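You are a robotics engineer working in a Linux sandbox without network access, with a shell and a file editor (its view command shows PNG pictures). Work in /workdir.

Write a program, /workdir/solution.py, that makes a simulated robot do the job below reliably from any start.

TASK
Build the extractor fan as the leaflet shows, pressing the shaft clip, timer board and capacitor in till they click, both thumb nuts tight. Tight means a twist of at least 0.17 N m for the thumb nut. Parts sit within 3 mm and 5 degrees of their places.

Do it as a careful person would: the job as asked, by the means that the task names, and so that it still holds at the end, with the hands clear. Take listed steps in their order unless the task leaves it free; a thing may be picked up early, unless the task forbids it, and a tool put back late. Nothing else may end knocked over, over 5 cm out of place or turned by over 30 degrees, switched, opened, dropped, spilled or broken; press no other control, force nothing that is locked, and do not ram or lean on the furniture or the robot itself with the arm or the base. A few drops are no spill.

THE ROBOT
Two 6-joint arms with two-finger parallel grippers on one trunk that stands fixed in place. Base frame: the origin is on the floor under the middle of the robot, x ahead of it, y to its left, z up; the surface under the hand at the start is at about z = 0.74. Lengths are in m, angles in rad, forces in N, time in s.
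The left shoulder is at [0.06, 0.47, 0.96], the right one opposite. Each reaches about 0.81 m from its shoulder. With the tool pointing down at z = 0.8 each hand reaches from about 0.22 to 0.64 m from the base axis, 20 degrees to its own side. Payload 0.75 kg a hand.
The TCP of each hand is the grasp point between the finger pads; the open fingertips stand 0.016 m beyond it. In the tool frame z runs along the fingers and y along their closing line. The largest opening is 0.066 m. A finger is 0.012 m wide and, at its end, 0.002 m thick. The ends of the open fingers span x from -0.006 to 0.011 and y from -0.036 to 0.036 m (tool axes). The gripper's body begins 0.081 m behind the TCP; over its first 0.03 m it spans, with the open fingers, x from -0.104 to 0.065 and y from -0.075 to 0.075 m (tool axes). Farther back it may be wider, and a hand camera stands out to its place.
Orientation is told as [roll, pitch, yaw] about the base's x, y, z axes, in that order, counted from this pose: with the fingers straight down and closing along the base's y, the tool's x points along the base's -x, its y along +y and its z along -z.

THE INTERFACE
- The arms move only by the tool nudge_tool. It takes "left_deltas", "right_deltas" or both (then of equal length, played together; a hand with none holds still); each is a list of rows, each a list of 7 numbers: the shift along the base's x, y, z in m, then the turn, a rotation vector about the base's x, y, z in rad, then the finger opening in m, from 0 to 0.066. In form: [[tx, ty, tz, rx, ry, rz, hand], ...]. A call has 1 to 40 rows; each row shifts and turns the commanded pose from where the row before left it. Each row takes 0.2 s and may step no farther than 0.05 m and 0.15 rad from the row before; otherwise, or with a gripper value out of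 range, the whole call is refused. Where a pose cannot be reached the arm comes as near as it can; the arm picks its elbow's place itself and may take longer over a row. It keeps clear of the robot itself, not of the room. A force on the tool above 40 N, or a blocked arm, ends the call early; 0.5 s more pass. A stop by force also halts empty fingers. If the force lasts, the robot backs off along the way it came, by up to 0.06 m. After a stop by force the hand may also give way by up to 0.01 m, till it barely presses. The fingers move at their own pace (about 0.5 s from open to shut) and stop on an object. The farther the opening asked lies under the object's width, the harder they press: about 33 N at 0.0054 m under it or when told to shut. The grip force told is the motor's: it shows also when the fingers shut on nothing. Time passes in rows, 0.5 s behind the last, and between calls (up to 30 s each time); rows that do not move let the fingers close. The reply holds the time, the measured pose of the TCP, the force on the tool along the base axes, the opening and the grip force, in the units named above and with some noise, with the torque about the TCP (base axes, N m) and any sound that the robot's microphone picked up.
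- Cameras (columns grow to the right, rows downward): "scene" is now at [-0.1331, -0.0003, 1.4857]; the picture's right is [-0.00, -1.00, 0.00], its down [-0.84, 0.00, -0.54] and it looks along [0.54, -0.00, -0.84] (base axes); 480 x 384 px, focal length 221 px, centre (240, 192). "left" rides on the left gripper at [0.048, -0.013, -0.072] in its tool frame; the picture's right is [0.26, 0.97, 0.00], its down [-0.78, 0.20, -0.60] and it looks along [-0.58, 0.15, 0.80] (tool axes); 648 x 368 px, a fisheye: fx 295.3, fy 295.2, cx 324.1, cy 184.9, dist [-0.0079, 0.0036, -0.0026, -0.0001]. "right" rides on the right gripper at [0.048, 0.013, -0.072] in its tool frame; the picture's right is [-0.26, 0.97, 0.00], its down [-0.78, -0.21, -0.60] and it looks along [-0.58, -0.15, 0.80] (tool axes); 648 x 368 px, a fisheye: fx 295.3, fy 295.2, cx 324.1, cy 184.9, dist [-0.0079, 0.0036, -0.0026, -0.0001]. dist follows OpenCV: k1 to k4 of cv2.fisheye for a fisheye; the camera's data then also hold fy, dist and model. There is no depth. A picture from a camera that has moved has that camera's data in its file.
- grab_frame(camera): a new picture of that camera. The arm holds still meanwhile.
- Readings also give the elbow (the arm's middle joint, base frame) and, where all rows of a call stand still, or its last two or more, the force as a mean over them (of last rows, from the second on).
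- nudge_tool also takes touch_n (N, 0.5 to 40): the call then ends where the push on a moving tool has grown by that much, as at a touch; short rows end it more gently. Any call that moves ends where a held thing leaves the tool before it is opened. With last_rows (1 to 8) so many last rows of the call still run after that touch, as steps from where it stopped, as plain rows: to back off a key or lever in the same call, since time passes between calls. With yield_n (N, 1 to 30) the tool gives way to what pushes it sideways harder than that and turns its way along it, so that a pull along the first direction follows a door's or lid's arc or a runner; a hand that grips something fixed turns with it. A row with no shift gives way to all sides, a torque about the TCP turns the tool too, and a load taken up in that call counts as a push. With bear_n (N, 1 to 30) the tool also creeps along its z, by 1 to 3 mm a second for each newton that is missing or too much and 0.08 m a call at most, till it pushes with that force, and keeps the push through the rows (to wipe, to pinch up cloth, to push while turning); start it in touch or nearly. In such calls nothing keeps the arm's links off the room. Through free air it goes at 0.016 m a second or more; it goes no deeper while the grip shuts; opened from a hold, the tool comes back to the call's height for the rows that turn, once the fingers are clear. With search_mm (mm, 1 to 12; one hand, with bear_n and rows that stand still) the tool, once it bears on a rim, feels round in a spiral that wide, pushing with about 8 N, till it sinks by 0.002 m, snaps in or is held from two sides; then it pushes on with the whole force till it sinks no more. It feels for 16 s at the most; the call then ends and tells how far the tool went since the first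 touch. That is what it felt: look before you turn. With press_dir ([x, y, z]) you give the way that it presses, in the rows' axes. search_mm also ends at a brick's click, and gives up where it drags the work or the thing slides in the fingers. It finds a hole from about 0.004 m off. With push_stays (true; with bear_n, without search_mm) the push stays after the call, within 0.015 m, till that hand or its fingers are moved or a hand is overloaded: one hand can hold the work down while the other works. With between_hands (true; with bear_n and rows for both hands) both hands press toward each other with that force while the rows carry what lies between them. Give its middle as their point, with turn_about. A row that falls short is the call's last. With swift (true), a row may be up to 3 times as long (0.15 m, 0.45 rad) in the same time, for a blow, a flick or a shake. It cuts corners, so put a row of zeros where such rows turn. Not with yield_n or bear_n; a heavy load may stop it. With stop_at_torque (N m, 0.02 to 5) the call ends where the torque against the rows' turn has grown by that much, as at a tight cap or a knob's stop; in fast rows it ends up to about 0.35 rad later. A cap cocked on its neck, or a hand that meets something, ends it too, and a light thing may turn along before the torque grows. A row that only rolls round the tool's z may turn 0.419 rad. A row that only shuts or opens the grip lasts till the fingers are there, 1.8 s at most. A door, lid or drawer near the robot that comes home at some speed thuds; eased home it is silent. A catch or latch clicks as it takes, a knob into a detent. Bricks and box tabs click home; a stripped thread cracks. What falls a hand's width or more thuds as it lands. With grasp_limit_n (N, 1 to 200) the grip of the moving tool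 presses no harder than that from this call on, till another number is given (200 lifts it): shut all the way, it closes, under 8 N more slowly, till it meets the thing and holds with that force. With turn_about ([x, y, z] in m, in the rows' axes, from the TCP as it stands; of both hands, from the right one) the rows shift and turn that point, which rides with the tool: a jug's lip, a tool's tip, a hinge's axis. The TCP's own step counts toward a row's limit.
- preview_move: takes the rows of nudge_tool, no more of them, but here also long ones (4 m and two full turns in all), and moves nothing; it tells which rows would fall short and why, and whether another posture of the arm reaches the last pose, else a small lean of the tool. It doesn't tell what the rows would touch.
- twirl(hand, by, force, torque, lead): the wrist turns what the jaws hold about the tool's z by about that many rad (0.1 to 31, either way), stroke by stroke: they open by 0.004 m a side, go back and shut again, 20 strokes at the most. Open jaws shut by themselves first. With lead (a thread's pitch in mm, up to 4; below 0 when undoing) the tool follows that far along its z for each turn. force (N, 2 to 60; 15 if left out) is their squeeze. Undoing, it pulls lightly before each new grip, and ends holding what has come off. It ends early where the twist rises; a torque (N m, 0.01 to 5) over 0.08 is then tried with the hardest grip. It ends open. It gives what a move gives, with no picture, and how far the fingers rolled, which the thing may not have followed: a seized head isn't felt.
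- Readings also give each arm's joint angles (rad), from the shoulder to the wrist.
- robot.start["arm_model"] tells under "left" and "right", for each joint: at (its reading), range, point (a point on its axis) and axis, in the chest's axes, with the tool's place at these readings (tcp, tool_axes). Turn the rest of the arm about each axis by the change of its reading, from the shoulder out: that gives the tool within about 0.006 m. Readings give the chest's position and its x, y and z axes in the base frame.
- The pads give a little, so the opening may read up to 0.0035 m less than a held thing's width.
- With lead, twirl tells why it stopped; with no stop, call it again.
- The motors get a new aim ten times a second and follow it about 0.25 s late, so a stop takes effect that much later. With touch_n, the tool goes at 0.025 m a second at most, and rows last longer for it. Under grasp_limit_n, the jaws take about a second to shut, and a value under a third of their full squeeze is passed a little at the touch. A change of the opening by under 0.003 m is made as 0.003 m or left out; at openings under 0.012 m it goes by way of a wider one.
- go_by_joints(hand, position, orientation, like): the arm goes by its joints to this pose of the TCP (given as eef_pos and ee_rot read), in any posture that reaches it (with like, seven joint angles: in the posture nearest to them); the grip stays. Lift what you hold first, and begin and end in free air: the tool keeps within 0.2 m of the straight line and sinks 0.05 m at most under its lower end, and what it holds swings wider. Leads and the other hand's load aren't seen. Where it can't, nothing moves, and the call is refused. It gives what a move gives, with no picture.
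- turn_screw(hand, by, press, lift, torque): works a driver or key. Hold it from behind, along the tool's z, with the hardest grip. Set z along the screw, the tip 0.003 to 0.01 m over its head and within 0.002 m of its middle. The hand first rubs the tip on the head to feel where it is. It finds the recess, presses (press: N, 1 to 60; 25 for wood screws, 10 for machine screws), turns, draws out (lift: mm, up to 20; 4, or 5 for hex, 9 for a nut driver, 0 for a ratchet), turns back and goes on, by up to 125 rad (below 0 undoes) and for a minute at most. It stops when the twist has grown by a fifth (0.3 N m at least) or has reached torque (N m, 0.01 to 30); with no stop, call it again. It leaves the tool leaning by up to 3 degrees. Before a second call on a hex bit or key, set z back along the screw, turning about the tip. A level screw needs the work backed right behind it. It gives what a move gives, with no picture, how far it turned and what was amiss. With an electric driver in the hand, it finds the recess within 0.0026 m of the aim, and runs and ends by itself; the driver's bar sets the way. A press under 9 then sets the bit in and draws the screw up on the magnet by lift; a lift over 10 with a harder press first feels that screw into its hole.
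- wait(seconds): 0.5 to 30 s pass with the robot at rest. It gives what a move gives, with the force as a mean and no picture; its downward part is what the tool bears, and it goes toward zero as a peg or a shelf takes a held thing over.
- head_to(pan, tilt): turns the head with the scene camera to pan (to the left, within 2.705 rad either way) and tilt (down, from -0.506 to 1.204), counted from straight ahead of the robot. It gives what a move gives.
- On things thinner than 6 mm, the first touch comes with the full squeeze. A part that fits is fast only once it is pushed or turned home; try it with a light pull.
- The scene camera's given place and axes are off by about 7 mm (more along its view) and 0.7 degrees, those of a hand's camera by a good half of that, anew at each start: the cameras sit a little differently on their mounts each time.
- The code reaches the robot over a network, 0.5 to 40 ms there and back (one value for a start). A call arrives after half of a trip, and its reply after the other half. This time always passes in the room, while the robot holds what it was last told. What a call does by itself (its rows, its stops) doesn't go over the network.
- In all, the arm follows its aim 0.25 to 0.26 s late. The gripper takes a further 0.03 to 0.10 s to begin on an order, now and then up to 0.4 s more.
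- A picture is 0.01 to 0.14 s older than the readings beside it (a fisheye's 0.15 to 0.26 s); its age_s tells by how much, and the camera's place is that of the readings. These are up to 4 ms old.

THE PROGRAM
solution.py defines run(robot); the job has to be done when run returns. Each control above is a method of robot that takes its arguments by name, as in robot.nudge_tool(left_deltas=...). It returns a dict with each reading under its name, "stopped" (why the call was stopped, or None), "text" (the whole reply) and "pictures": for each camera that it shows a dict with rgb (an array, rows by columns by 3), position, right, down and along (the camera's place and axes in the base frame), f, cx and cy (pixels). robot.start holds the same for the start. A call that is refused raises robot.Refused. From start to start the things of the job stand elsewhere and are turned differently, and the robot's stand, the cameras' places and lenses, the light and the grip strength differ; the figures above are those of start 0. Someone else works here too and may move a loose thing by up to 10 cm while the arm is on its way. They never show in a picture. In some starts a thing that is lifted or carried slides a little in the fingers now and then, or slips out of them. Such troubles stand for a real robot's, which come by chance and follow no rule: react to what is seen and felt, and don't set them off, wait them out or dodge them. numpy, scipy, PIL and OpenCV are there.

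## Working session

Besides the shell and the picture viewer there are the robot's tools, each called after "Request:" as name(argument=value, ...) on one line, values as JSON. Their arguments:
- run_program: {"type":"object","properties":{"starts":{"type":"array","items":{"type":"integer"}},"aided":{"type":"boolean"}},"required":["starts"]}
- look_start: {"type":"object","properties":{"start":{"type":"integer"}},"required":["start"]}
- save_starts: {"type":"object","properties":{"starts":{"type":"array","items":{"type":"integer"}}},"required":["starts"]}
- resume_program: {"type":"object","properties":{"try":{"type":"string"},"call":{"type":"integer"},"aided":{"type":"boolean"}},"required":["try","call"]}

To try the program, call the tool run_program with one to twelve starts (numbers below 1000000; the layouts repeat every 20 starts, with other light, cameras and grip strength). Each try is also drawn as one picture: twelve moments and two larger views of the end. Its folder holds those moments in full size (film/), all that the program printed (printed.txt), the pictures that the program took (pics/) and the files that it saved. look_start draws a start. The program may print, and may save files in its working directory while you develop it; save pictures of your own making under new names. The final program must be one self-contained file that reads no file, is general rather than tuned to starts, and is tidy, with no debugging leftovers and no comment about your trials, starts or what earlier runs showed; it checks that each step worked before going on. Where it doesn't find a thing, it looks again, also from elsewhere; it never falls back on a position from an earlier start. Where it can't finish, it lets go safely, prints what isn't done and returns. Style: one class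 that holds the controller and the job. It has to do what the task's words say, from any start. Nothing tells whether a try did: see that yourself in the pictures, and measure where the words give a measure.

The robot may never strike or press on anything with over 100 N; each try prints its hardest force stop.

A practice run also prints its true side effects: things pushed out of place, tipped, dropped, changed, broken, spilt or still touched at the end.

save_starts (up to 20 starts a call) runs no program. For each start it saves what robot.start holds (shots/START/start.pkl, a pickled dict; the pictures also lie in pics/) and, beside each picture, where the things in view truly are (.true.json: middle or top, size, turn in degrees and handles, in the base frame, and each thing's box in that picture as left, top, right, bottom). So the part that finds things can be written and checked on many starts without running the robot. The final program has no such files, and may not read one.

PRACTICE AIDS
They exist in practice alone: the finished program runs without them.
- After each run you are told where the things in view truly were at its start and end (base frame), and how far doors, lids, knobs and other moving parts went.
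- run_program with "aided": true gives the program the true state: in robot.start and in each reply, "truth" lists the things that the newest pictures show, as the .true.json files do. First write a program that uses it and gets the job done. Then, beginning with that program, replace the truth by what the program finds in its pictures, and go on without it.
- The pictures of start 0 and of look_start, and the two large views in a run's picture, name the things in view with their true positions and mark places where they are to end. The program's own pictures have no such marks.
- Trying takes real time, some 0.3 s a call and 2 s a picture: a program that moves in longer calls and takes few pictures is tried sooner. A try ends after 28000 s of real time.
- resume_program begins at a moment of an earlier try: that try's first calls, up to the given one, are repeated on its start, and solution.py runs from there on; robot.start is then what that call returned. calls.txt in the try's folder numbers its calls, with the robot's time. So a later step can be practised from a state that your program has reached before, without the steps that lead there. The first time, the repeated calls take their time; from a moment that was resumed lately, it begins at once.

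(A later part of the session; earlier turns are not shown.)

```bash
cd /workdir && cat src/de_plan.py src/e_handle.py
```

```text
    # ------------------------------------------------------------ planning

    def heights(self, *without, things=None):
        things = self.where if things is None else things
        return relief([(flat(0, 0), PLATFORM + LEAFLET)] + [(place, SHAPES[kind_of(name)]["solids"])
                                                            for name, place in things.items() if name not in without])

    def maps(self, *without, things=None):
        return margins(self.heights(*without, things=things))

    def options(self, hand, name, place, maps, grips, room=14.0, lean_cost=2.0):
        """For each grasp of a part at a place: the least cost and the tool pose that has it."""
        tools = equivalents(name, place)[None] @ np.array([grip[0] for grip in grips])[:, None]
        level = np.abs(tools[..., 2, 1]) < 0.14
        costs = np.full(level.shape, np.inf)
        if level.any():
            costs[level] = effort(hand, tools[level]) + lean_cost * lean_of(tools[level]) ** 2
        least, chosen = np.full(len(grips), np.inf), tools[:, 0].copy()
        for i in np.flatnonzero(np.isfinite(costs.min(1))):
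            skin = finger_skin(min(OPEN, grips[i][1] + room))
            for k in np.argsort(costs[i]):
                if costs[i, k] >= least[i]:
                    break
                tight, roomy, wide = (headroom(heights, apply(tools[i, k], points))
                                      for heights, points in zip(maps, (skin, skin, HAND_SKIN)))
                cost = costs[i, k] + (np.inf if tight < 0.3 or wide < 4 else (roomy < 0.3) + 0.5 * (wide < 15))
                if cost < least[i]:
                    least[i], chosen[i] = cost, tools[i, k]
        return least + [grip[2] for grip in grips], chosen

    def rate(self, name, place, maps, *terms):
        """The cost of every grasp of a part at a place, the left hand's first."""
        return np.concatenate([self.options(hand, name, place, maps, grasps(name), *terms)[0] for hand in HANDS])

    def rate_seat(self, name, seat, maps):
        return self.rate(name, seat, maps, 8.0, 12.0 if HANDLING[kind_of(name)][3] > 2 else 4.0)

    def route(self, name, goal, seated):
        """The first leg of the best way to the goal, by regrasping on the table if need be.

        It gives the hand, the grasp, the place to go to and whether that is the goal."""
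        maps, places = self.maps(name), [self.where[name], goal]
        costs = [self.rate(name, places[0], maps), self.rate_seat(name, goal, maps) if seated else self.rate(name, goal, maps)]
        if not np.isfinite(costs[0].min() + costs[1].min()):
            raise self.Failed(f"no hand gets at the {name} or at its place")
        if (costs[0] + costs[1]).min() > costs[0].min() + costs[1].min() + RELAY_COST:
            places += free_places(name, self.heights(name))
            costs += [self.rate(name, place, maps) + 0.2 for place in places[2:]]
        costs, spots = np.array(costs), np.array([place[:2, 3] for place in places])
        legs = np.array([(cost + costs).min(1) + norm(spots - spot, axis=1) / 600 for cost, spot in zip(costs, spots)])
        totals, before = dijkstra(legs + RELAY_COST, indices=0, return_predecessors=True)
        if not np.isfinite(totals[1]):
            raise self.Failed(f"there is no way to carry the {name}")
        first = 1
        while before[first] != 0:
            first = before[first]
        side, grip = divmod((costs[0] + costs[first]).argmin(), len(grasps(name)))
        self.note("route", name, HANDS[side], grip, totals[1], places[first][:3, 3], first == 1)
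        return HANDS[side], grasps(name)[grip], places[first], first == 1

    def best_rest(self, name, heights, grips=None, hands=HANDS):
        """The free place to which a part is most easily brought with one of these grasps; None if there is none."""
        maps, places = margins(heights - (0 if grips is None else LEEWAY)), free_places(name, heights)
        if grips is None:
            grips, start = grasps(name), self.where[name]
            lifts = self.rate(name, start, self.maps(name))
        else:
            lifts, start = 0.0, self.tool(hands[0])
        costs = [(lifts + np.concatenate([self.options(hand, name, place, maps, grips)[0] for hand in hands])).min()
                 + norm(place[:2, 3] - start[:2, 3]) / 600 for place in places]
        return places[np.argmin(costs)] if np.isfinite(min(costs, default=np.inf)) else None

    def nut_work(self, name, stands):
        """For each place of the housing, turning hand and brace of the other hand: the cost of tightening a nut."""
        studs, holds = stands @ pose(SEATS[name][0]), stands[:, None] @ braces(name)
        costs = []
        for hand, side in zip(HANDS, (1, -1)):
            turning = np.min([effort(hand, studs @ tool_at((0, 0, 15), heading)) for heading in (0, 2.1, 4.2)], 0)
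            apart = side * (studs[:, None, 1, 3] - holds[..., 1, 3] + HAND_LENGTH * holds[..., 1, 2])
            clear = (apart > 110) & (studs[:, :1, 3] > 236)
            costs.append(2 * turning[:, None] + effort(OTHER[hand], holds) + np.where(clear, 0, np.inf))
        return np.stack(costs, 1)

    def rough_costs(self, name, goals, lean_cost):
        """The cost of carrying a part to each of many goals, by the arms' reach alone."""
        grips = grasps(name)
        picks = self.rate(name, self.where[name], self.maps(things={})).reshape(2, -1)
        turns = equivalents(name, np.eye(4))[::max(1, HANDLING[kind_of(name)][3] // 3)]
        upright = [i for i, grip in enumerate(grips) if lean_of(grip[0]) < 0.1][:4]
        direct, best = np.full((2, len(goals)), np.inf)
        for hand, pick in zip(HANDS, picks):
            for i in {*upright, *[i for i in np.argsort(pick)[:3 if len(turns) > 2 else 10] if np.isfinite(pick[i])]}:
                cost = effort(hand, goals[:, None] @ (turns @ grips[i][0])).min(1) + lean_cost * lean_of(grips[i][0]) ** 2
                direct, best = np.minimum(direct, pick[i] + cost), np.minimum(best, cost)
        return np.minimum(direct, best + min(picks.min(), 9) + 2 * RELAY_COST) if rests(name, 0, 0) else direct

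    def crowded(self, name, stands):
        """For each place of the housing: whether this thing lies in its way."""
        points = apply(self.where[name], footprint(name))[:, :2]
        points = cv2.convexHull(points.astype(np.float32))[:, 0]
        points = np.vstack([points, (points + np.roll(points, 1, 0)) / 2, points.mean(0)])
        own = (points - stands[:, None, :2, 3]) @ stands[:, :2, :2]
        return (np.abs(own - (0, 11.5)) < (90 + 18, 86.5 + 18)).all(2).any(1)

    def judge_stand(self, stand):
        """The cost of the job with the housing at this place, and the parts that have to make way first."""
        things, total, in_way = {**self.where, "housing": stand}, 0.0, []
        for name in SEATS:
            maps = self.maps(name, things=things)
            pick, seat = self.rate(name, things.pop(name), maps), self.rate_seat(name, stand @ pose(SEATS[name][0]), maps)
            moved = stand is not self.where["housing"]
            if not np.isfinite(pick.min()) and not np.isfinite(self.rate(name, self.where[name], self.maps(name, "housing", things=things)).min()):
                pick = self.rate(name, self.where[name], self.maps(things={}))
            elif moved and (self.crowded(name, stand[None])[0] or not np.isfinite(pick.min())):
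                in_way.append(name)
                pick = self.rate(name, self.where[name], self.maps(name)) + 2 * RELAY_COST
            total += min((pick + seat).min(), pick.min() + seat.min() + 2 * RELAY_COST if rests(name, 0, 0) else np.inf)
            if name in CLICKING:
                total += min(self.options(hand, "housing", stand, maps, tampers(name), 0.0, 12.0)[0].min() for hand in HANDS)
            if not np.isfinite(total):
                break
        return total + sum(self.nut_work(name, stand[None]).min() for name in NUTS), in_way

    def rank_stands(self, stands):
        """The best of these places for the housing: for each the cost, the parts in its way and the place."""
        here = self.where["housing"]
        costs = norm(stands[:, :2, 3] - here[:2, 3], axis=1) / 600
        for name in (*SEATS, "holder"):
            costs += self.crowded(name, stands) * (1e3 if name in (*STANDING, "holder") else 2 * RELAY_COST)
        costs += 1e3 * ((footprint("housing") @ stands[:, 0, :3].T + stands[:, 0, 3]).min(0) < 200)
        for name in (*STANDING, *NUTS, "housing", "cover", "motor", "capacitor", "filter"):
            stands, costs = stands[costs < 1e3], costs[costs < 1e3]
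            if not len(stands):
                return []
            if name in NUTS:
                costs += self.nut_work(name, stands).min((1, 2))
            elif name == "housing":
                costs += self.rough_costs(name, stands, 2.0)
            else:
                costs += self.rough_costs(name, stands @ pose(SEATS[name][0]), 4.0) * (4 if name == "motor" else 1)
        choices, lifts = [], self.rate("housing", here, self.maps("housing"))
        while len(choices) < 40 and costs.min() < 1e3 and sum(choice[0] < 1e3 for choice in choices) < 10:
            stand = stands[costs.argmin()]
            costs[np.abs(stands - stand)[:, :2].max(1)[:, [0, 3]].dot((1 / 0.3, 1 / 35)) < 1] = np.inf
            total, in_way = self.judge_stand(stand)
            drops = self.rate("housing", stand, self.maps("housing", *in_way))
            carry = min((lifts + drops).min(), lifts.min() + drops.min() + 4 * RELAY_COST)
            choices.append((total + carry + 2 * RELAY_COST, in_way, stand))
        return choices

    def choose_stand(self):
        """The best place for the housing, and the parts that have to make way for it."""
        grid = corners(range(295, 500, 20), range(-240, 361, 30), np.arange(24) * np.pi / 12)
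        choices = [(*self.judge_stand(self.where["housing"]), self.where["housing"])]
        for shift in corners((0, 10), (0, 15), (0, np.pi / 24)):
            choices += self.rank_stands(np.array([flat(*spot) for spot in grid + shift]))
            if sum(choice[0] < 1e3 for choice in choices) >= 8:
                break
        total, in_way, stand = min(choices, key=lambda choice: choice[0])
        self.note("stand", stand[:2, 3], np.degrees(yaw_of(stand)), in_way, total, np.array([c[0] for c in choices]))
        if not np.isfinite(total):
            raise self.Failed("there is no place for the housing at which the hands can fit every part")
        return stand, in_way

    # ------------------------------------------------------------ keeping track

    def blockers(self, view, *without):
        if "cover" in without and "cover" in self.fitted:
            without = set(without) | {"housing", *self.fitted} - set(NUTS)
        things = [(place, SHAPES[kind_of(name)]["solids"]) for name, place in self.where.items()
                  if name not in without and norm(place[:2, 3] - view["camera"][:2, 3]) < 350]
        held = self.held[view["hand"]]
        if held and held[0] not in without:
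            things.append((view["tool"] @ held[1], SHAPES[kind_of(held[0])]["solids"]))
        return things

    def seat(self, name):
        """Where a part belongs; one that goes onto another goes where the top of that was seen."""
        point = np.array(SEATS[name][0], float)
        point[2] -= min(self.turned.get(name, 0) * PITCH / (2 * np.pi), THREAD)
        base = {"impeller": "motor", "clip": "impeller", "filter": "ring"}.get(name)
        if base in self.fitted:
            point[:2] = apply(inv(self.where["housing"]) @ self.where[base], (0, 0, footprint(base)[:, 2].max()))[:2]
        return self.where["housing"] @ pose(point)

    def put(self, name, place):
        """Notes where a part is; what is fitted goes along with the housing."""
        if name == "housing" and name in self.where:
            for other in self.fitted:
                self.where[other] = place @ inv(self.where[name]) @ self.where[other]
        self.where[name] = place

    def spot(self, view, name, sigma, least=0.4):
        """Measures a part that lies near its known place; tells whether it is there."""
        found = self.match(view, name, self.where[name], sigma)
        self.note("spot", name, found)
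        if found["match"] > least:
            self.put(name, found["place"])
        return found["match"] > least

    def spot_housing(self, view, sigma):
        """Measures the housing, by its cover once that is on; tells whether it is there."""
        if "cover" not in self.fitted:
            return self.spot(view, "housing", sigma)
        before = self.where["cover"]
        seen = self.spot(view, "cover", sigma)
        change, self.where["cover"] = self.where["cover"] @ inv(before), before
        self.put("housing", change @ self.where["housing"])
        return seen

    def lose(self, hand):
        """Notes that a part has left the hand."""
        name, hold = self.held[hand]
        self.where[name], self.held[hand] = flat(*(self.tool(hand) @ hold)[:2, 3]), None
        raise self.Lost(name)

    def fit_hold(self, view, hold, sigma, tries=600):
        """Measures the part in the fingers, near a supposed hold."""
        name, tool = self.held[view["hand"]][0], view["tool"]
        found = fit(view, SHAPES[kind_of(name)], tool @ hold, sigma, tool @ pose((2, 0, 9)), self.blockers(view, name), tries)
        return {**found, "hold": inv(tool) @ found["place"]}

    def check_hold(self, hand, view):
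        """Measures how the part lies in the fingers: about as it was taken, unless two pictures show that it slid."""
        name = self.held[hand][0]
        width, play = HANDLING[kind_of(name)][0], np.array(PLAY.get(name, FIRM), float)
        found, slid = self.fit_hold(view, self.taken[hand], play), self.fit_hold(view, self.taken[hand], play + SLIDE, 3000)
        self.note("hold", name, found, "slid", slid)
        if slid["match"] > max(0.5, found["match"] + 0.15) and slid["found"] > 1.2 * found["found"] + 4:
            self.move(hand, within_reach(hand, raised(view["tool"], 30)), 8)
            view = self.look(hand)
            found, slid = (self.fit_hold(view, hold, play) for hold in (self.taken[hand], slid["hold"]))
            self.note("hold again", name, found, "slid", slid)
            if slid["match"] > max(0.45, found["match"] + 0.1) and slid["found"] > 1.15 * found["found"] + 2:
                found, self.taken[hand] = slid, slid["hold"]
                self.note("SLID", name)
        if self.width(hand) < width / 3 and (width > 5 or found["match"] < 0.4):
            self.lose(hand)
        if found["match"] > 0.3:
            self.held[hand] = name, found["hold"]

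    # ------------------------------------------------------------ handling

    def park(self, hand):
        target = tool_at((300, 540 if hand == "left" else -540, 960), 0)
        if norm(self.tool(hand)[:3, 3] - target[:3, 3]) > 40:
            self.travel(hand, target)

    def load(self, hand):
        return self.reading[hand + "_mean force"][2]

    def gap(self, hand, target):
        return self.tool(hand)[2, 3] - target[2, 3]

    def lower(self, hand, target, force=5.0, step=4.0):
        """Goes down toward the target till something bears that force; tells how far above it the tool stays."""
        free, gaps = self.load(hand), [np.inf, np.inf, self.gap(hand, target)]
        while gaps[-1] > 0.3 and gaps[-3] - gaps[-1] > 0.3 and self.load(hand) - free < force:
            self.move(hand, raised(target, max(gaps[-1] - step, -1)), 1.5, learn=False)
            gaps.append(self.gap(hand, target))
            self.note("lower", self.tool(hand)[:3, 3] - target[:3, 3], self.reading[hand + "_mean force"])
        return gaps[-1]

    def bear(self, hand, target, force):
        """Presses down ever harder, following what gives way, till a click; tells how far above the target it ends."""
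        level, gap = 0.0, self.gap(hand, target)
        for _ in range(12):
            if self.clicked or gap < -4:
                break
            before, level, last = level, min(level + 6, force), gap
            self.press(hand, raised(target, gap), level, 3, before)
            gap = self.gap(hand, target)
            self.note("bear", level, self.tool(hand)[:3, 3] - target[:3, 3], self.reading[hand + "_mean force"])
            if before == force and last - gap < 0.3:
                break
        if level:
            self.press(hand, self.tool(hand), 1, 2, level)
        return gap

    def pick(self, hand, name, grip):
        """Takes a part, looking at it on the way, and lifts it a little; one that lies askew is only squared up."""
        tool = self.options(hand, name, self.where[name], self.maps(name), [grip])[1][0]
        hold = inv(tool) @ self.where[name]
        rise = apply(self.where[name], footprint(name))[:, 2].max() + 6 - apply(tool, (7, 0, TIP))[2]
        slant = 1.3 if name in STANDING else 0.3
        if not self.spot(self.look_from(hand, within_reach(hand, raised(tool, rise + 18))), name, (6, 6, 1, slant, slant, 4)):
            raise self.Lost(name)
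        self.opening[hand] = min(OPEN, grip[1] + 14)
        self.settle(hand, raised(self.where[name] @ inv(hold), rise), 1.0, 3)
        if not self.spot(self.look(hand), name, (1.5, 1.5, 1, 0.3, 0.3, 1), 0.3):
            raise self.Lost(name)
        tool = self.where[name] @ inv(hold)
        self.move(hand, raised(tool, 3), 6)
        self.settle(hand, tool, 0.6, 4)
        self.grip(hand, 0, HANDLING[kind_of(name)][2])
        if 0.3 < abs(hold[1, 2]) < 0.9:
            self.let_go(hand)
            raise self.Lost(name)
        self.source[hand] = self.tool(hand)
        offset = twist_of(inv(self.source[hand]) @ tool) * (1, 0, 1, 0, 1, 0)
        self.taken[hand] = pose(offset[:3], offset[3:]) @ hold
        self.held[hand] = name, self.taken[hand]
        del self.where[name]
        self.note("grip", name, self.width(hand), self.reading[hand + "_finger_force"], twist_of(inv(tool) @ self.tool(hand)))
        self.move(hand, within_reach(hand, raised(self.tool(hand), 30)), 6)
        self.check_hold(hand, self.look(hand))

    def let_go(self, hand, room=9.0):
        self.grip(hand, self.width(hand) + room)
        self.move(hand, within_reach(hand, raised(self.tool(hand), 35)), 8)

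    def release(self, hand):
        name, hold = self.held[hand]
        self.where[name], self.held[hand] = self.tool(hand) @ hold, None
        self.let_go(hand)

    def actual_grasp(self, hand):
        return inv(self.held[hand][1]), self.width(hand), 0.0

    def posed(self, hand, place):
        """The best of the like places for the part in the hand; None if the hand gets at none of them."""
        name, hold = self.held[hand]
        cost, tool = self.options(hand, name, place, margins(self.heights() - LEEWAY), [self.actual_grasp(hand)], 8.0)
        if np.isfinite(cost[0]):
            return tool[0] @ hold
        self.note("no clear pose", name)
        return None if rests(name, 0, 0) else place

    def set_down(self, hand, place=None):
        """Puts the held part on the table: at this place if the hand gets there, else at a free one or at its last."""
        name = self.held[hand][0]
        place = None if place is None else self.posed(hand, place)
        if place is None:
            rest = self.best_rest(name, self.heights(), [self.actual_grasp(hand)], [hand])
            place = None if rest is None else self.posed(hand, rest)
        if place is None:
            self.put_back(hand)
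            raise self.Lost(name)
        self.travel(hand, within_reach(hand, raised(place, 24) @ inv(self.held[hand][1])))
        self.check_hold(hand, self.look(hand))
        tool = place @ inv(self.held[hand][1])
        self.settle(hand, raised(tool, 4), 1.0, 3)
        self.lower(hand, raised(tool, -3), 7 if name == "housing" else 3, 3)
        self.release(hand)
        self.where[name] = place

    def put_back(self, hand):
        """Returns the held part to where it was taken."""
        tool = self.source[hand]
        self.travel(hand, within_reach(hand, raised(tool, 40)))
        self.settle(hand, raised(tool, 25), 0.6, 4)
        self.lower(hand, raised(tool, -2), 7 if self.held[hand][0] == "housing" else 3, 3)
        self.release(hand)

    def make_way(self, name):
        """Moves a neighbour aside if no hand gets at the part otherwise."""
        place = self.where[name]
        if np.isfinite(self.rate(name, place, self.maps(name)).min()):
            return
        for other in sorted(self.where, key=lambda n: norm(self.where[n][:2, 3] - place[:2, 3])):
            if other not in (name, "housing", "holder", *STANDING, *self.fitted) \
                    and np.isfinite(self.rate(name, place, self.maps(name, other)).min()):
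                return self.put_aside(other, flat(*place[:2, 3]), [drum(170, 0, 5)])

    def put_aside(self, name, place, solids):
        """Moves a part off the ground that these solids cover."""
        rest = self.best_rest(name, np.maximum(self.heights(name), relief([(place, solids)])))
        if rest is None:
            raise self.Failed(f"there is no room to put the {name} aside")
        self.set_down(self.bring(name, rest, False), rest)

    def bring(self, name, goal, seated):
        """Takes a part, regrasping it as needed, till a hand holds it in a way fit for the goal; gives that hand."""
        self.make_way(name)
        for _ in range(6):
            hand, grip, place, final = self.route(name, goal, seated)
            if final and name == "cover" and seated:
                self.preview_seat(hand, grip)
            self.pick(hand, name, grip)
            if final and self.posed(hand, goal) is not None:
                return hand
            self.set_down(hand, None if final else place)
        raise self.Failed(f"the {name} could not be brought near")
```

```bash
cd /workdir && cat src/f_job.py dev/hooks.py dev/full.py
```

```text
    # ------------------------------------------------------------ the job

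    def place_housing(self):
        """Brings the housing to where the hands get at all its seats."""
        for _ in range(3):
            stand, in_way = self.choose_stand()
            if stand is self.where["housing"]:
                return
            for name in in_way:
                self.put_aside(name, stand, SHAPES["housing"]["solids"])
            self.set_down(self.bring("housing", stand, False), stand)
            self.housing_moves += 1
            for hand in HANDS:
                self.study_housing(hand, SIDES[:5])
            if not any(s["stand"] == self.housing_moves for s in self.sightings):
                raise self.Lost("housing")
            self.weed_sightings()
            if np.isfinite(self.judge_stand(self.where["housing"])[0]):
                return
        raise self.Failed("the housing could not be brought within reach")

    def preview_seat(self, hand, grip):
        """Measures the housing from where the hand will be with the cover, which then hides it."""
        tool = self.options(hand, "cover", self.seat("cover"), self.maps("cover"), [grip], 8.0)[1][0]
        if not self.spot_housing(self.look_from(hand, within_reach(hand, raised(tool, 45))), (4, 4, 1, 0.3, 0.3, 2)):
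            raise self.Lost("housing")

    def insert(self, hand, name):
        """Lowers the held part into its seat, feeling round if it lands on the edge; gives the tool's pose there."""
        point, entry, inside, _ = SEATS[name]
        turn = inv(self.seat(name)) @ self.posed(hand, self.seat(name))

        def target(height, shift=np.zeros(3)):
            return pose(shift + (0, 0, height)) @ self.seat(name) @ turn @ inv(self.held[hand][1])

        def align(sigma, shift):
            view = self.look(hand)
            self.check_hold(hand, view)
            if name != "cover" and not self.spot_housing(view, sigma):
                raise self.Lost("housing")
            self.settle(hand, target(entry + 12, shift), 1.0, 2)
            for slack in (0.4, 1.0, 1.8):
                if self.settle(hand, target(entry + 4, shift), slack, 5, self.held[hand][1][:3, 3]):
                    break

        self.travel(hand, within_reach(hand, target(max(entry + 24, 76 - point[2]))))
        align((4, 4, 1, 0.3, 0.3, 2), PECKS[0])
        self.clicked = False
        for shift in PECKS:
            align((1, 1, 0.5, 0.2, 0.2, 0.5), shift)
            if norm((self.tool(hand) - target(0, shift))[:2, 3]) > 3:
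                raise self.Failed(f"the hand does not get over the seat of the {name}")
            gap = self.lower(hand, target(-2, shift)) - 2
            if gap > inside - 0.5:
                gap = self.bear(hand, target(0, shift), 10)
            self.note("inserted", name, shift, gap)
            if gap < inside or self.clicked:
                return target(0, shift)
            self.move(hand, target(entry + 8, shift), 2)
        raise self.Failed(f"the {name} does not go into its seat")

    def level_mount(self, hand, tool):
        """Presses the mount down all round, by taking its wall on the far side and on the near side again."""
        across = 2 * (self.seat("mount")[:3, 3] - apply(tool, (2, 0, TIP))) @ tool[:3, 1] * tool[:3, 1]
        for side in (pose(across) @ tool, tool):
            self.settle(hand, raised(side, 18), 0.6, 4)
            self.move(hand, raised(side, 3.5), 4)
            self.settle(hand, raised(side, 3.5), 0.8, 2)
            self.grip(hand, 0, HANDLING["mount"][2])
            gap = self.bear(hand, side, SEATS["mount"][3])
            self.note("tamped", "mount", gap, self.width(hand))
            self.let_go(hand)

    def tamp(self, name):
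        """Presses on a part with the fingertips till it clicks."""
        ways, maps = tampers(name), self.maps(name)
        costs = [self.options(hand, "housing", self.where["housing"], maps, ways, 0.0, 12.0)[0] for hand in HANDS]
        if not np.isfinite(np.min(costs)):
            raise self.Failed(f"no hand gets at the {name} to press it in")
        side, way = divmod(np.argmin(costs), len(ways))
        hand, tool = HANDS[side], ways[way][0]
        view = self.look_from(hand, within_reach(hand, raised(self.where["housing"] @ tool, max(30, 105 - tool[2, 3]))))
        if not self.spot_housing(view, (3, 3, 1, 0.3, 0.3, 2)):
            raise self.Lost("housing")
        tool = self.where["housing"] @ tool
        self.grip(hand, 0, 200)
        self.settle(hand, raised(tool, 9), 0.5)
        self.lower(hand, raised(tool, -2), 4, 3)
        gap = self.bear(hand, tool, 31)
        self.note("tamped", name, gap, self.clicked)
        self.let_go(hand)

    def is_seated(self, hand, name):
        """Looks at a part that has been let go, from elsewhere too if need be; tells whether it is in its seat."""
        self.grip(hand, OPEN)
        place, height = self.where[name], SEATS[name][1] if name in CLICKING else 4
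        for turn in (None, 0.0, 1.2, -1.2):
            tool = None if turn is None else self.vantage(hand, place[:3, 3], turn, 0, 170)
            view = self.look(hand) if tool is None else self.look_from(hand, tool)
            self.spot_housing(view, (2, 2, 1, 0.3, 0.3, 1))
            if self.spot(view, name, (1.5, 1.5, 1, 1.5, 1.5, 1.5), 0.3):
                error = inv(self.seat(name)) @ self.where[name]
                self.note("seated", name, error[:3, 3], np.degrees(tilt_of(error)))
                if norm(error[:2, 3]) < 4 and -4 < error[2, 3] < height and tilt_of(error) < 0.12:
                    return True
        return False

    def put_in(self, name):
        """Fetches a part, puts it into its seat and presses on it; gives the hand that did it."""
        hand = next((h for h in HANDS if self.held[h]), None) or self.bring(name, self.seat(name), True)
        tool = self.insert(hand, name)
        gap = self.bear(hand, tool, SEATS[name][3])
        if gap > 2.5 and name not in ("mount", *NUTS):
            gap = self.bear(hand, tool, 26)
        self.note("pressed", name, gap, self.clicked)
        self.release(hand)
        self.fitted.append(name)
        if name == "mount":
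            self.level_mount(hand, tool)
        return hand

    def install(self, name):
        """Fits a part, and fits it anew if it does not sit right or does not click when it should."""
        for _ in range(3):
            hand = nearest_hand(self.where[name][:3, 3]) if name in self.fitted else self.put_in(name)
            done = self.is_seated(hand, name)
            if name in CLICKING:
                for _ in range(2):
                    if done and not self.clicked:
                        self.tamp(name)
                done = self.clicked
            if done:
                return
            self.note("NOT SEATED", name)
            if not self.turned.get(name):
                self.fitted.remove(name)
            if name in MARKS:
                self.orient([], name)
        raise self.Failed(f"the {name} does not click" if name in CLICKING else f"the {name} is not in its seat")

    def brace(self, name):
        """Lets one hand hold the fan by the other stud; gives the hand that is to turn this nut."""
        costs, maps = self.nut_work(name, self.where["housing"][None])[0], self.maps(*NUTS)
        tools = self.where["housing"] @ braces(name)
        costs += [0 if headroom(maps[2], apply(tool, HAND_SKIN)) > 12 else np.inf for tool in tools]
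        if not np.isfinite(costs.min()):
            raise self.Failed(f"the hands don't get at {name} together")
        side, way = divmod(costs.argmin(), len(tools))
        hand = HANDS[1 - side]
        if not self.spot_housing(self.look_from(hand, within_reach(hand, raised(tools[way], 30))), (4, 4, 3, 0.3, 0.3, 2)):
            raise self.Lost("housing")
        tool = self.where["housing"] @ braces(name)[way]
        self.opening[hand] = 38.0
        self.settle(hand, raised(tool, 15), 0.8, 4)
        self.settle(hand, tool, 0.8, 4)
        self.grip(hand, 0, 200)
        self.note("brace", hand, costs.min(), lean_of(tool), self.width(hand), self.tool(hand)[:3, 3] - tool[:3, 3])
        self.press(hand, self.tool(hand), 9)
        return OTHER[hand]

    def roll(self, hand, point, start, end, learn=False):
        """Rolls the upright tool about a point from one spin to another; tells whether nothing stopped it."""
        spins = np.linspace(start, end, 2 + int(abs(end - start) / 0.14))[1:]
        return self.drive(hand, self.course(hand, [upright(hand, point, spin) for spin in spins]), learn=learn)

    def sight_nut(self, hand, name):
        """Looks at the cover from above a nut; gives the point at which the tool takes the nut."""
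        point = apply(self.where["housing"], SEATS[name][0])
        inward = self.where["housing"][:2, 3] - point[:2]
        spin = np.clip(wrap(np.arctan2(inward[1], inward[0]) - bearing(hand, point)), -STROKE, STROKE)
        self.opening[hand] = OPEN
        self.travel(hand, upright(hand, point + 55 * UP, spin))
        if not self.spot_housing(self.look(hand), (4, 4, 3, 0.3, 0.3, 1.5)):
            raise self.Lost("housing")
        self.opening[hand] = 38.0
        self.roll(hand, point + 45 * UP, spin, STROKE + 0.5, True)
        return apply(self.where["housing"], SEATS[name][0]) + 14.5 * UP

    def stroke(self, hand, name, point, idle):
        """Turns a nut till the wrist is at its end, or is drawn aside; tells whether the nut held the fingers back."""
        spin, twists, peak = STROKE, self.twists[name], 0.0
        while spin > 0.01 - STROKE:
            step = min(0.15 if max(twists) > 0.13 else 0.3 if self.turned[name] > 32 else 1.1, spin + STROKE)
            if not self.roll(hand, point, spin, spin - step):
                return True
            spin, self.turned[name] = spin - step, self.turned[name] + step
            twists.append(self.reading[hand + "_torque"][2] - idle)
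            peak, drift = max(peak, twists[-1]), norm((self.tool(hand)[:3, 3] - point)[:2])
            self.note("turn", name, self.turned[name], spin, twists[-1], self.width(hand), self.tool(hand)[:3, 3] - point, self.reading[OTHER[hand] + "_mean force"])
            if peak > TIGHT or peak > max(twists[-1] + 0.06, 0.16) or drift > (3.5 if peak > 0.16 else 5):
                break
        return peak > 0.16

    def is_tight(self, name):
        """Whether a nut has taken the full twist once, or nearly that three times."""
        return max(self.twists[name]) > TIGHT or sum(twist > SNUG for twist in self.twists[name]) > 2

    def screw(self, hand, name):
        """Turns a nut, stroke by stroke, till it is tight or the fingers keep slipping."""
        point = middle = self.sight_nut(hand, name)
        self.roll(hand, point + 18 * UP, STROKE + 0.5, STROKE)
        idle, slips = np.mean([self.call("wait", seconds=0.5)[hand + "_torque"][2] for _ in range(8)]), 0
        while self.turned[name] < 70 and slips < 4:
            self.settle(hand, upright(hand, middle, STROKE), 0.6, 4)
            if self.grip(hand, 0, 200) < 19:
                self.note("slipped", self.width(hand))
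                return
            if self.stroke(hand, name, point, idle):
                slips += 1
            else:
                middle = np.r_[(apply(self.tool(hand), (0, 0, 8)) + middle)[:2] / 2, point[2]]
            if self.is_tight(name):
                return
            self.grip(hand, 38)
            self.roll(hand, middle, wrap(heading_of(self.tool(hand)) - bearing(hand, point)), STROKE, True)

    def fasten(self, name):
        """Puts a thumb nut on its stud and screws it tight while the other hand holds the fan."""
        for _ in range(4):
            self.install(name)
            hand = self.brace(name)
            try:
                self.screw(hand, name)
            finally:
                for each in (hand, OTHER[hand]):
                    self.let_go(each, 14)
                self.where[name] = self.seat(name)
            self.note("tightened", name, np.array(self.twists[name][-4:]), max(self.twists[name]))
            if self.is_tight(name):
                return

    def check_nuts(self):
        for name in NUTS:
            if not self.is_tight(name):
                raise self.Failed(f"{name} took a twist of only {max(self.twists[name]):.2f} N m")

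    def persist(self, step, *arguments):
        """Does a step; looks for whatever goes astray in it and tries again."""
        for _ in range(14):
            try:
                return step(*arguments)
            except self.Lost as lost:
                self.note("LOST", lost.args[0])
                self.find_again(lost.args[0])
        raise self.Failed("things keep going astray")

    def withdraw(self):
        """Puts down what is still held and takes both hands away."""
        for hand in HANDS:
            try:
                if self.held[hand]:
                    self.put_back(hand)
                self.park(hand)
            except self.Failed as reason:
                print(f"The {hand} hand could not withdraw: {reason}")

    def build(self):
        steps = [("finding the parts", self.find_parts), ("placing the housing", self.place_housing),
                 *[(f"fitting the {name}", self.fasten if name in NUTS else self.install, name) for name in SEATS],
                 ("getting both nuts tight", self.check_nuts)]
        for number, (_, *step) in enumerate(steps):
            try:
                self.persist(*step)
            except self.Failed as reason:
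                print(f"Stopped, as {reason}. Not done: {', '.join(label for label, *_ in steps[number:])}.")
                break
        else:
            print("The fan is built.")
        self.withdraw()

import pickle, time, traceback
np.set_printoptions(precision=2,suppress=True,linewidth=220)
NAMES={'fan housing':'housing','draught flap':'flap','rubber motor mount':'mount','fan motor':'motor','blue impeller':'impeller','grey inlet ring':'ring','round lint filter':'filter','grille cover':'cover','red shaft clip':'clip','timer board':'board','capacitor':'capacitor','thumb nut':'nut','small slotted holder':'holder','leaflet':'leaflet'}
class Dev(FanBuilder):
    def __init__(self,robot):
        self.f=open('out.txt','w'); self.n=0; self.views=[]; self.truth=robot.start.get('truth',[]); self.t0=time.process_time()
        super().__init__(robot)
    def log(self,*a): print('[%d %.0fs]'%(self.n,self.reading['t']),*[round(float(x),2) if isinstance(x,(float,np.floating)) else x for x in a],file=self.f,flush=True)
    def call(self,control,**k):
        r=super().call(control,**k); self.n+=1
        if control=='grab_frame': self.pic={a:b for a,b in r['pictures'][k['camera']].items() if a!='rgb'}
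        if r.get('truth'): self.truth=r['truth']
        if control!='grab_frame':
            odd=[l for l in r['text'].split('\n') if l and not l.startswith(('t:','left_','right_','chest','head','left joints','right joints'))]
            if odd or r['stopped']: self.log('  !!',control,r['stopped'],odd)
        return r
    def look(self,hand,*a,**k):
        v=super().look(hand,*a,**k); v['n']=self.n; v['pic']=self.pic; v['read']={a:b for a,b in self.reading.items() if a.startswith(hand)}
        import copy
        self.views.append({**{a:b for a,b in v.items() if a not in('features','fingers','rgb','tints','shown')},'jpg':cv2.imencode('.png',v['rgb'])[1],'truth':self.truth,'where':copy.deepcopy(self.where),'held':copy.deepcopy(self.held),'fitted':list(self.fitted)})
        return v
    def tr(self,name):
        return [(np.array(t['centre'])*1000,t['yaw'],t['tilt']) for t in self.truth if NAMES.get(t['name'])==name]
    def true_place(self,name,i=0):
        c,yaw,tilt=self.tr(name)[i]; yaw=np.radians(yaw)
        if name=='housing': return flat(c[0],c[1],yaw)@pose((0,-11.5,0))
        return flat(c[0],c[1],yaw,750. if name in('flap','board') else TABLE)
    def save(self):
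        self.log('cpu',time.process_time()-self.t0)
        pickle.dump(self.views[85:170],open('views2.pkl','wb')); pickle.dump(self.views[170:],open('views3.pkl','wb'))
        pickle.dump(dict(views=self.views[:85],zero=self.zero,merr=self.mount_error,mount=self.mount,lag=self.lag,chain=self.chain),open('views.pkl','wb'))
    def state(self,name):
        pickle.dump({k:v for k,v in self.__dict__.items() if k not in('robot','f','views','reading','persist') and not callable(v)}|{'reading':{a:b for a,b in self.reading.items() if a not in('pictures','truth')}},open(name,'wb'))
def _note(self,*w):
    out=[]
    for x in w:
        if isinstance(x,dict): out+=[x['change'][:3],np.degrees(x['change'][3:]),'found %.0f match %.2f'%(x['found'],x['match'])]; self.views[-1].setdefault('fits',[]).append((w[1],x['place']))
        else: out.append(x)
    self.log(*out)
Dev.note=_note
def calib(b,h):
    H=b.where['housing']; c=H[:3,3]; az=bearing(h,c)
    for dh,lean,back,z in ((0,0.1,40,170),(0.9,0.0,20,140),(-0.9,0.0,20,140),(0,0.5,110,130),(0.7,0.45,90,150),(-0.7,0.45,90,150),(1.9,0,10,140),(-1.9,0,10,140)):
        hd=az+dh; T0=tool_at(c+[0,0,z]-back*np.array([np.cos(hd),np.sin(hd),0]),hd,lean); T=within_reach(h,T0)
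        if not np.isfinite(strain(h,T[None])[0]) or (norm(T-T0)>60 and abs(dh)>1): continue
        b.travel(h,T); v=b.look(h); n=sum(s['hand']==h for s in b.sightings)
        ok=b.sight_housing(v,(10,10,6,3,3,3) if n<3 else (3,3,3,1,1,1),3000 if n<3 else 600)
        if not ok: b.log('sight failed',dh,lean)
    b.log(h,b.zero[h]*1000,b.mount_error[h][:3],b.mount_error[h][3:]*1000,b.where['housing'][:2,3],norm(b.calibrate(),axis=1))
def take_truth(b):
    for n in NAMES.values():
        for i,(c,yaw,tilt) in enumerate(b.tr(n)):
            if n=='leaflet': continue
            T=b.true_place(n,i)
            if n=='capacitor': T=T@pose((0,0,12.5),(0,np.pi/2,0))@pose((0,0,-27))
            if n=='board': T=T@pose((-5.5,0,0),(0,0.02,0))
            k=n
            if n=='nut': k='nut 1' if 'nut 1' not in b.where or norm(b.where['nut 1'][:2,3]-T[:2,3])<5 else 'nut 2'
            b.where.setdefault(k,T)
def aided_start(b):
    take_truth(b)
    for h in HANDS: b.park(h)
    for h in HANDS:
        for y in(100,400):
            b.travel(h,tool_at((380,y if h=='left' else -y,1020),0,0.2)); b.look(h); take_truth(b)
        b.park(h)
    b.log(sorted(b.where))
def run(robot):
    if STATE:
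        import base64,zlib
        b=Dev.__new__(Dev); d=pickle.loads(zlib.decompress(base64.b64decode(STATE)))
        b.__dict__.update(d); b.robot=robot; b.f=open('out.txt','w'); b.views=[]; b.reading={**d.get('reading',{}),**robot.start}; b.t0=time.process_time()
        if 'left_eef_pos' not in b.reading: b.reading.update(robot.wait(seconds=0.5)); b.n+=1
    else: b=Dev(robot)
    try: experiment(b)
    except Exception: b.log(traceback.format_exc()); print('EXC',traceback.format_exc()[-300:])
    b.state(f'state{b.n}.pkl'); b.save()
def true_rel(b,n):
    if b.tr(kind_of(n)) and b.tr('housing'):
        for c,yaw,tilt in b.tr(kind_of(n)): b.log('TRUE',n,apply(inv(b.true_place('housing')),c),round(yaw-b.tr('housing')[0][1]),tilt,'H',b.tr('housing')[0][:2])
MID={'housing':(0,11.5,42),'flap':(0,0,31),'mount':(0,0,8.6),'motor':(0,0,23),'impeller':(0,0,10.5),'ring':(0,0,7),'filter':(0,0,7),'cover':(0,0,20.4),'clip':(0,0,6),'board':(5.6,0,29),'capacitor':(0,0,27),'nut':(0,0,7)}
def _check(self,hand,view):
    FanBuilder.check_hold(self,hand,view)
    view=self.views[-1]; n,hold=self.held[hand]; P=view['tool']@hold; c=apply(P,MID[kind_of(n)]); T=self.tr(kind_of(n))
    if T:
        t=min(T,key=lambda t:norm(t[0]-c)); e=c-t[0]
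        if n!='housing' and self.tr('housing') and norm(c[:2]-self.where['housing'][:2,3])<130:
            F=dict(self.views[-1].get('fits',[])); e[:2]-=(apply(self.where['housing'],MID['housing'])-self.tr('housing')[0][0])[:2]
        else: e[:2]=0
        self.log('inhand',n,'below tcp',view['tool'][2,3]-t[0][2],'tilt',t[2],np.degrees(tilt_of(P)),'err',e,'w',self.width(hand))
Dev.check_hold=_check
def experiment(b):
    """whole job with truth logging where available"""
    persist=b.persist
    def p(step,*a):
        b.log('=====',step.__name__,*a); b.state(f'state{b.n}.pkl')
        try: persist(step,*a)
        except b.Failed as e: b.log('FAILED',e); raise
        if a: true_rel(b,a[0])
        if a and a[0]=='filter':
            for n in ('mount','flap','motor','impeller','clip','board','capacitor','ring'): true_rel(b,n)
        if step.__name__=='find_parts' and b.truth:
            T={}
            for v in b.views:
                b.truth=v['truth']
                for n in b.where:
                    if b.tr(kind_of(n)): T[n]=min([(round(norm(apply(b.where[n],footprint(n).mean(0))[:2]-c[:2]))) for c,_,_ in b.tr(kind_of(n))]+[T.get(n,999)])
            b.log('errors',T)
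    b.persist=p
    b.build()
```

```bash
cd /workdir && cat t59.py; echo ------; cat t26.py; echo ------; cat ds.py; echo -----; cat dv.py; echo ----; cat ed.py; echo ----; cat mm.py; ls runs | tr '\n' ' '
```

```text
from dv import *
def stats(rgb):
    f=features(rgb); g=f[...,0]; yy,xx=np.mgrid[:368,:648]; m=np.hypot(xx-324,yy-184)<295
    G=lambda a:np.hypot(cv2.Sobel(a,cv2.CV_32F,1,0),cv2.Sobel(a,cv2.CV_32F,0,1))[m]
    r=np.percentile(G(g),99.3)/np.percentile(G(cv2.GaussianBlur(g,(0,0),2)),99.3)
    low=m&(yy<150)
    return r,np.median(g[low]),np.median(f[...,1][low]),np.percentile(g[m],8),1.48*np.median(np.abs(g-cv2.GaussianBlur(g,(0,0),1))[low]),(rgb.max(2)[m]>253).mean()
R={}
for d in sorted(glob.glob('shots/*'),key=lambda d:int(d[6:])):
    s=pickle.load(open(d+'/start.pkl','rb'))
    for h in HANDS: R[d[6:]+h[0]]=stats(s['pictures'][h]['rgb'])
A=np.array(list(R.values())); print('sharp bright warm dark noise sat'); print(np.percentile(A,[0,2,10,50,90,98,100],axis=0))
for k in('117l','117r','116l','116r','101l','101r','9l','9r'): print(k,np.array(R[k]))
K=list(R)
for c,n in((0,'blur'),(1,'dim'),(2,'grey')): print(n,[(K[i],round(float(A[i,c]),2)) for i in np.argsort(A[:,c])[:8]])
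for c,n in((1,'bright'),(4,'noise'),(5,'sat')): print(n,[(K[i],round(float(A[i,c]),2)) for i in np.argsort(-A[:,c])[:8]])
q=A[:,0]*(A[:,1]-A[:,3]); print('edge',[(K[i],int(q[i])) for i in np.argsort(q)[:14]],np.median(q))
------
from ds import *
import time
for s in eval(sys.argv[1]):
    b,V,W=data(s); t=time.time(); out=[]; log=[]
    b.note=lambda *a: log.append(a)
    b.sightings=[]; b.zero={h:np.zeros(6) for h in HANDS}; b.mount_error={h:np.zeros(6) for h in HANDS}
    V=[feat(b.locate_view(v)) for v in V]; S=V[:12]
    p=b.detect(S[:6],'housing',3)
    if p is None: print(s,'NO HOUSING',log); continue
    b.where['housing']=flat(p[0,3],p[1,3],yaw_of(p)); out.append('first %s %.0f'%((p-W['housing'])[:2,3].round(),np.degrees(wrap(yaw_of(p)-yaw_of(W['housing'])))))
    out.append(sorted([(round(float(l[3]),2),l[4]) for l in log])[::-1][:2])
    r=''
    for v in V[12:]+S:
        b.locate_view(v); rough=sum(x['hand']==v['hand'] for x in b.sightings)<3
        r+='01'[b.sight_housing(v,(12,12,6,3,3,4) if rough else (3,3,3,1,1,1),3000 if rough else 600)]
    m=b.calibrate(); out.append(f"{r} {len(m)} {m.max():.1f} {(b.where['housing']-W['housing'])[:2,3].round()} {time.time()-t:.0f}s")
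    S=[b.locate_view(v) for v in S]
    for n in PARTS[1:]:
        log.clear(); p=b.detect(S,n)
        if p is None: out.append(f'{n} MISSING'); continue
        b.where[n]=p
        if n in MARKS:
            e=b.face(S,n); p=b.where[n]; out.append((n,round(float(e),1),[(l[2],round(float(l[3]),1)) for l in log if l[0]=='face']))
        c=footprint(n).mean(0)
        ref=min([W[k] for k in W if kind_of(k)==kind_of(n)],key=lambda T:norm(apply(T,c)-apply(p,c)))
        e=norm(apply(ref,c)-apply(p,c)); ax=2 if n=='capacitor' else 0
        a=np.degrees(np.arccos(np.clip(ref[:3,ax]@p[:3,ax],-1,1)))
        if n in('cover','flap'): a=min(a,180-a)
        if HANDLING[kind_of(n)][3]>2 and n!='capacitor': a=0
        if e>16 or a>6: out.append(f'{n} e{e:.0f} a{a:.0f}')
    print(s,'%.0fs'%(time.time()-t),out,flush=True)
    pickle.dump(b.where,open(f'/tmp/where{s}.pkl','wb'))
------
"dataset helpers: survey runs of all 20 layouts"
from dv import *
NAMES={'fan housing':'housing','draught flap':'flap','rubber motor mount':'mount','fan motor':'motor','blue impeller':'impeller','grey inlet ring':'ring','round lint filter':'filter','grille cover':'cover','red shaft clip':'clip','timer board':'board','capacitor':'capacitor','thumb nut':'nut','small slotted holder':'holder'}
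def runof(s): return f'015_start{s}' if s<10 else f'016_start{s}'
def true_where(views):
    W={}
    for v in views:
        for t in v['truth']:
            n=NAMES.get(t['name'])
            if not n: continue
            c=np.array(t['centre'])*1000; yaw=np.radians(t['yaw'])
            T=flat(c[0],c[1],yaw,750. if n in('flap','board') else TABLE)
            if n=='housing': T=T@pose((0,-11.5,0))
            if n=='capacitor': T=T@pose(turn=(0,0,np.pi))@LYING
            if n=='board': T=T@pose((-5.5,0,0),(0,0.02,0))
            if n=='nut': n='nut 1' if 'nut 1' not in W or norm(W['nut 1'][:2,3]-T[:2,3])<5 else 'nut 2'
            W.setdefault(n,T)
    return W
def data(s):
    b,V=load(runof(s)); st=pickle.load(open(f'runs/{runof(s)}/state60.pkl','rb'))
    b.sightings=st['sightings']; return b,V,true_where(V)
def layouts():
    try: return pickle.load(open('layouts.pkl','rb'))
    except FileNotFoundError:
        L={s:data(s)[2] for s in range(20)}; pickle.dump(L,open('layouts.pkl','wb')); return L
-----
"dev helpers for offline work"
import pickle,sys,json,glob,cv2,numpy as np
from core import *
import core
np.set_printoptions(precision=2,suppress=True,linewidth=200)
class FakeRobot:
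    def __init__(s,start): s.start=pickle.load(open(f'shots/{start%20}/start.pkl','rb'))
def load(run):
    d=pickle.load(open(f'runs/{run}/views.pkl','rb'))
    for f in sorted(glob.glob(f'runs/{run}/views[23].pkl')): d['views']+=pickle.load(open(f,'rb'))
    b=FanBuilder(FakeRobot(int(run.split('start')[1])))
    b.chain=d['chain']; b.mount=d['mount']; b.zero=d['zero']; b.mount_error=d['merr']
    for v in d['views']:
        v['rgb']=cv2.imdecode(v['jpg'],1); v['fingers']=fingers(v['width'])
    return b,d['views']
def feat(v):
    if 'features' not in v: v['features']=features(v['rgb']); v['tints'],v['shown']=tints(v)
    return v
def overlay(v,items,scale=2,crop=None,blockers=()):
    im=cv2.resize(v['rgb'][...,::-1],None,fx=scale,fy=scale,interpolation=cv2.INTER_CUBIC)
    allp=[]
    for k,(shape,place) in enumerate(items):
        e=visible_edges(v,shape,place,blockers)
        p=project(v['lens'],apply(inv(v['camera']),e[:,:3])); allp.append(p)
        for u in (p+0.5)*scale-0.5: cv2.circle(im,(int(u[0]*16),int(u[1]*16)),12,[(0,0,255),(0,255,0),(255,0,255)][k%3],-1,cv2.LINE_AA,4)
    if crop is not None:
        c=np.vstack(allp).mean(0)*scale if crop is not None and len(np.vstack(allp)) else np.array([324,184])*scale
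        im=cv2.getRectSubPix(im,(crop[0],crop[1]),(float(c[0]),float(c[1])))
    return im[::-1,::-1]
def montage(ims,cols,name='pics/m.png'):
    h=max(i.shape[0] for i in ims); w=max(i.shape[1] for i in ims)
    rows=(len(ims)+cols-1)//cols; M=np.zeros((rows*h,cols*w,3),np.uint8)
    for k,i in enumerate(ims): M[k//cols*h:k//cols*h+i.shape[0],k%cols*w:k%cols*w+i.shape[1]]=i
    cv2.imwrite(name,M)
def ortho(v,T,z,xr,yr,s=4,grid=10):
    xs=np.arange(xr[0],xr[1],1/s); ys=np.arange(yr[1],yr[0],-1/s); X,Y=np.meshgrid(xs,ys)
    P=apply(inv(v['camera'])@T,np.dstack([X,Y,np.full_like(X,z)]).reshape(-1,3)); u=project(v['lens'],P).reshape(X.shape+(2,)).astype(np.float32)
    im=cv2.remap(v['rgb'][...,::-1].copy(),u,None,cv2.INTER_CUBIC)
    if grid:
        for x in range(int(np.ceil(xr[0]/grid))*grid,int(xr[1]),grid):
            for y in range(int(np.ceil(yr[0]/grid))*grid,int(yr[1]),grid): cv2.circle(im,(int((x-xr[0])*s),int((yr[1]-y)*s)),3 if x==0 or y==0 else 1,(0,0,255),-1)
    return im
def show(run,ns,scale=0.9,cols=2,crop=None,name='pics/m.png'):
    b,V=load(run); ims=[]
    for v in V:
        if v['n'] in ns:
            im=np.ascontiguousarray(overlay(v,[(SHAPES[kind_of(n)],T) for n,T in v.get('fits',[])],scale,crop if v.get('fits') else None) if v.get('fits') or not crop else cv2.getRectSubPix(overlay(v,[],scale),crop,(324*scale,184*scale)))
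            cv2.putText(im,str(v['n']),(3,15),0,.55,(0,255,255),2); ims.append(im)
    montage(ims,cols,name)
if __name__=='__main__':
    a=sys.argv; show(a[1],eval(a[2]),*map(eval,a[3:]))
----
def sub(f,a,b,cnt=1):
    f='src/'+f+'.py' if '/' not in f else f
    s=open(f).read(); assert s.count(a)>=1,(f,a); open(f,'w').write(s.replace(a,b) if cnt==0 else s.replace(a,b,cnt))
def cut(f,start,end,new):
    f='src/'+f+'.py' if '/' not in f else f
    s=open(f).read(); i=s.index(start); j=s.index(end,i+1) if end else len(s); open(f,'w').write(s[:i]+new+s[j:])
----
"match values by part in the logs"
import sys,glob,re,numpy as np
D={}
for a in sys.argv[1:]:
  for f in sorted(glob.glob(f'runs/{a}*/out.txt')):
    ctx='survey'
    for l in open(f):
        if '] route' in l: ctx='pick1'
        if '] pressed' in l: ctx='seat'
        if '] grip' in l: ctx='lift'
        m=re.search(r'\] (spot|hold) ([a-z]+)(?: \d)? \[.*?found (\d+) match ([\d.]+)',l)
        if m:
            D.setdefault((m[2],m[1],ctx),[]).append((float(m[4]),f.split('start')[1].split('/')[0]+':'+l[1:].split()[0]))
            if ctx=='pick1': ctx='pick2'
            if ctx=='lift': ctx='carry'
for k,v in sorted(D.items()):
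    v=sorted(x for x in v if x[0]>0.1)
    if v and v[0][0]<0.5: print(*k,len(v),'med %.2f'%np.median([x[0] for x in v]),' '.join(f'{a}@{b}' for a,b in v[:5]))
002_start1 003_start18 004_start19 005_start12 005_start16 005_start17 006_start16 007_start1 007_start12 007_start16 007_start19 008_start12 008_start16 008_start19 009_start16 010_start12 010_start16 011_start12 012_start12 013_start12 014_start12 015_start0 015_start1 015_start2 015_start3 015_start4 015_start5 015_start6 015_start7 015_start8 015_start9 016_start10 016_start11 016_start12 016_start13 016_start14 016_start15 016_start16 016_start17 016_start18 016_start19 017_start0 018_start0 019_start0 020_start0 021_start0 022_start1 022_start2 022_start3 022_start4 023_start4 024_start5 024_start6 024_start7 024_start8 025_start7 026_start7 027_start11 027_start15 027_start5 027_start8 028_start11 028_start8 029_start5 030_start10 030_start11 030_start15 030_start8 031_start12 031_start13 031_start14 031_start15 031_start16 031_start9 032_start14 033_start10 034_start13 035_start100 035_start101 035_start102 035_start103 035_start116 035_start117 
```

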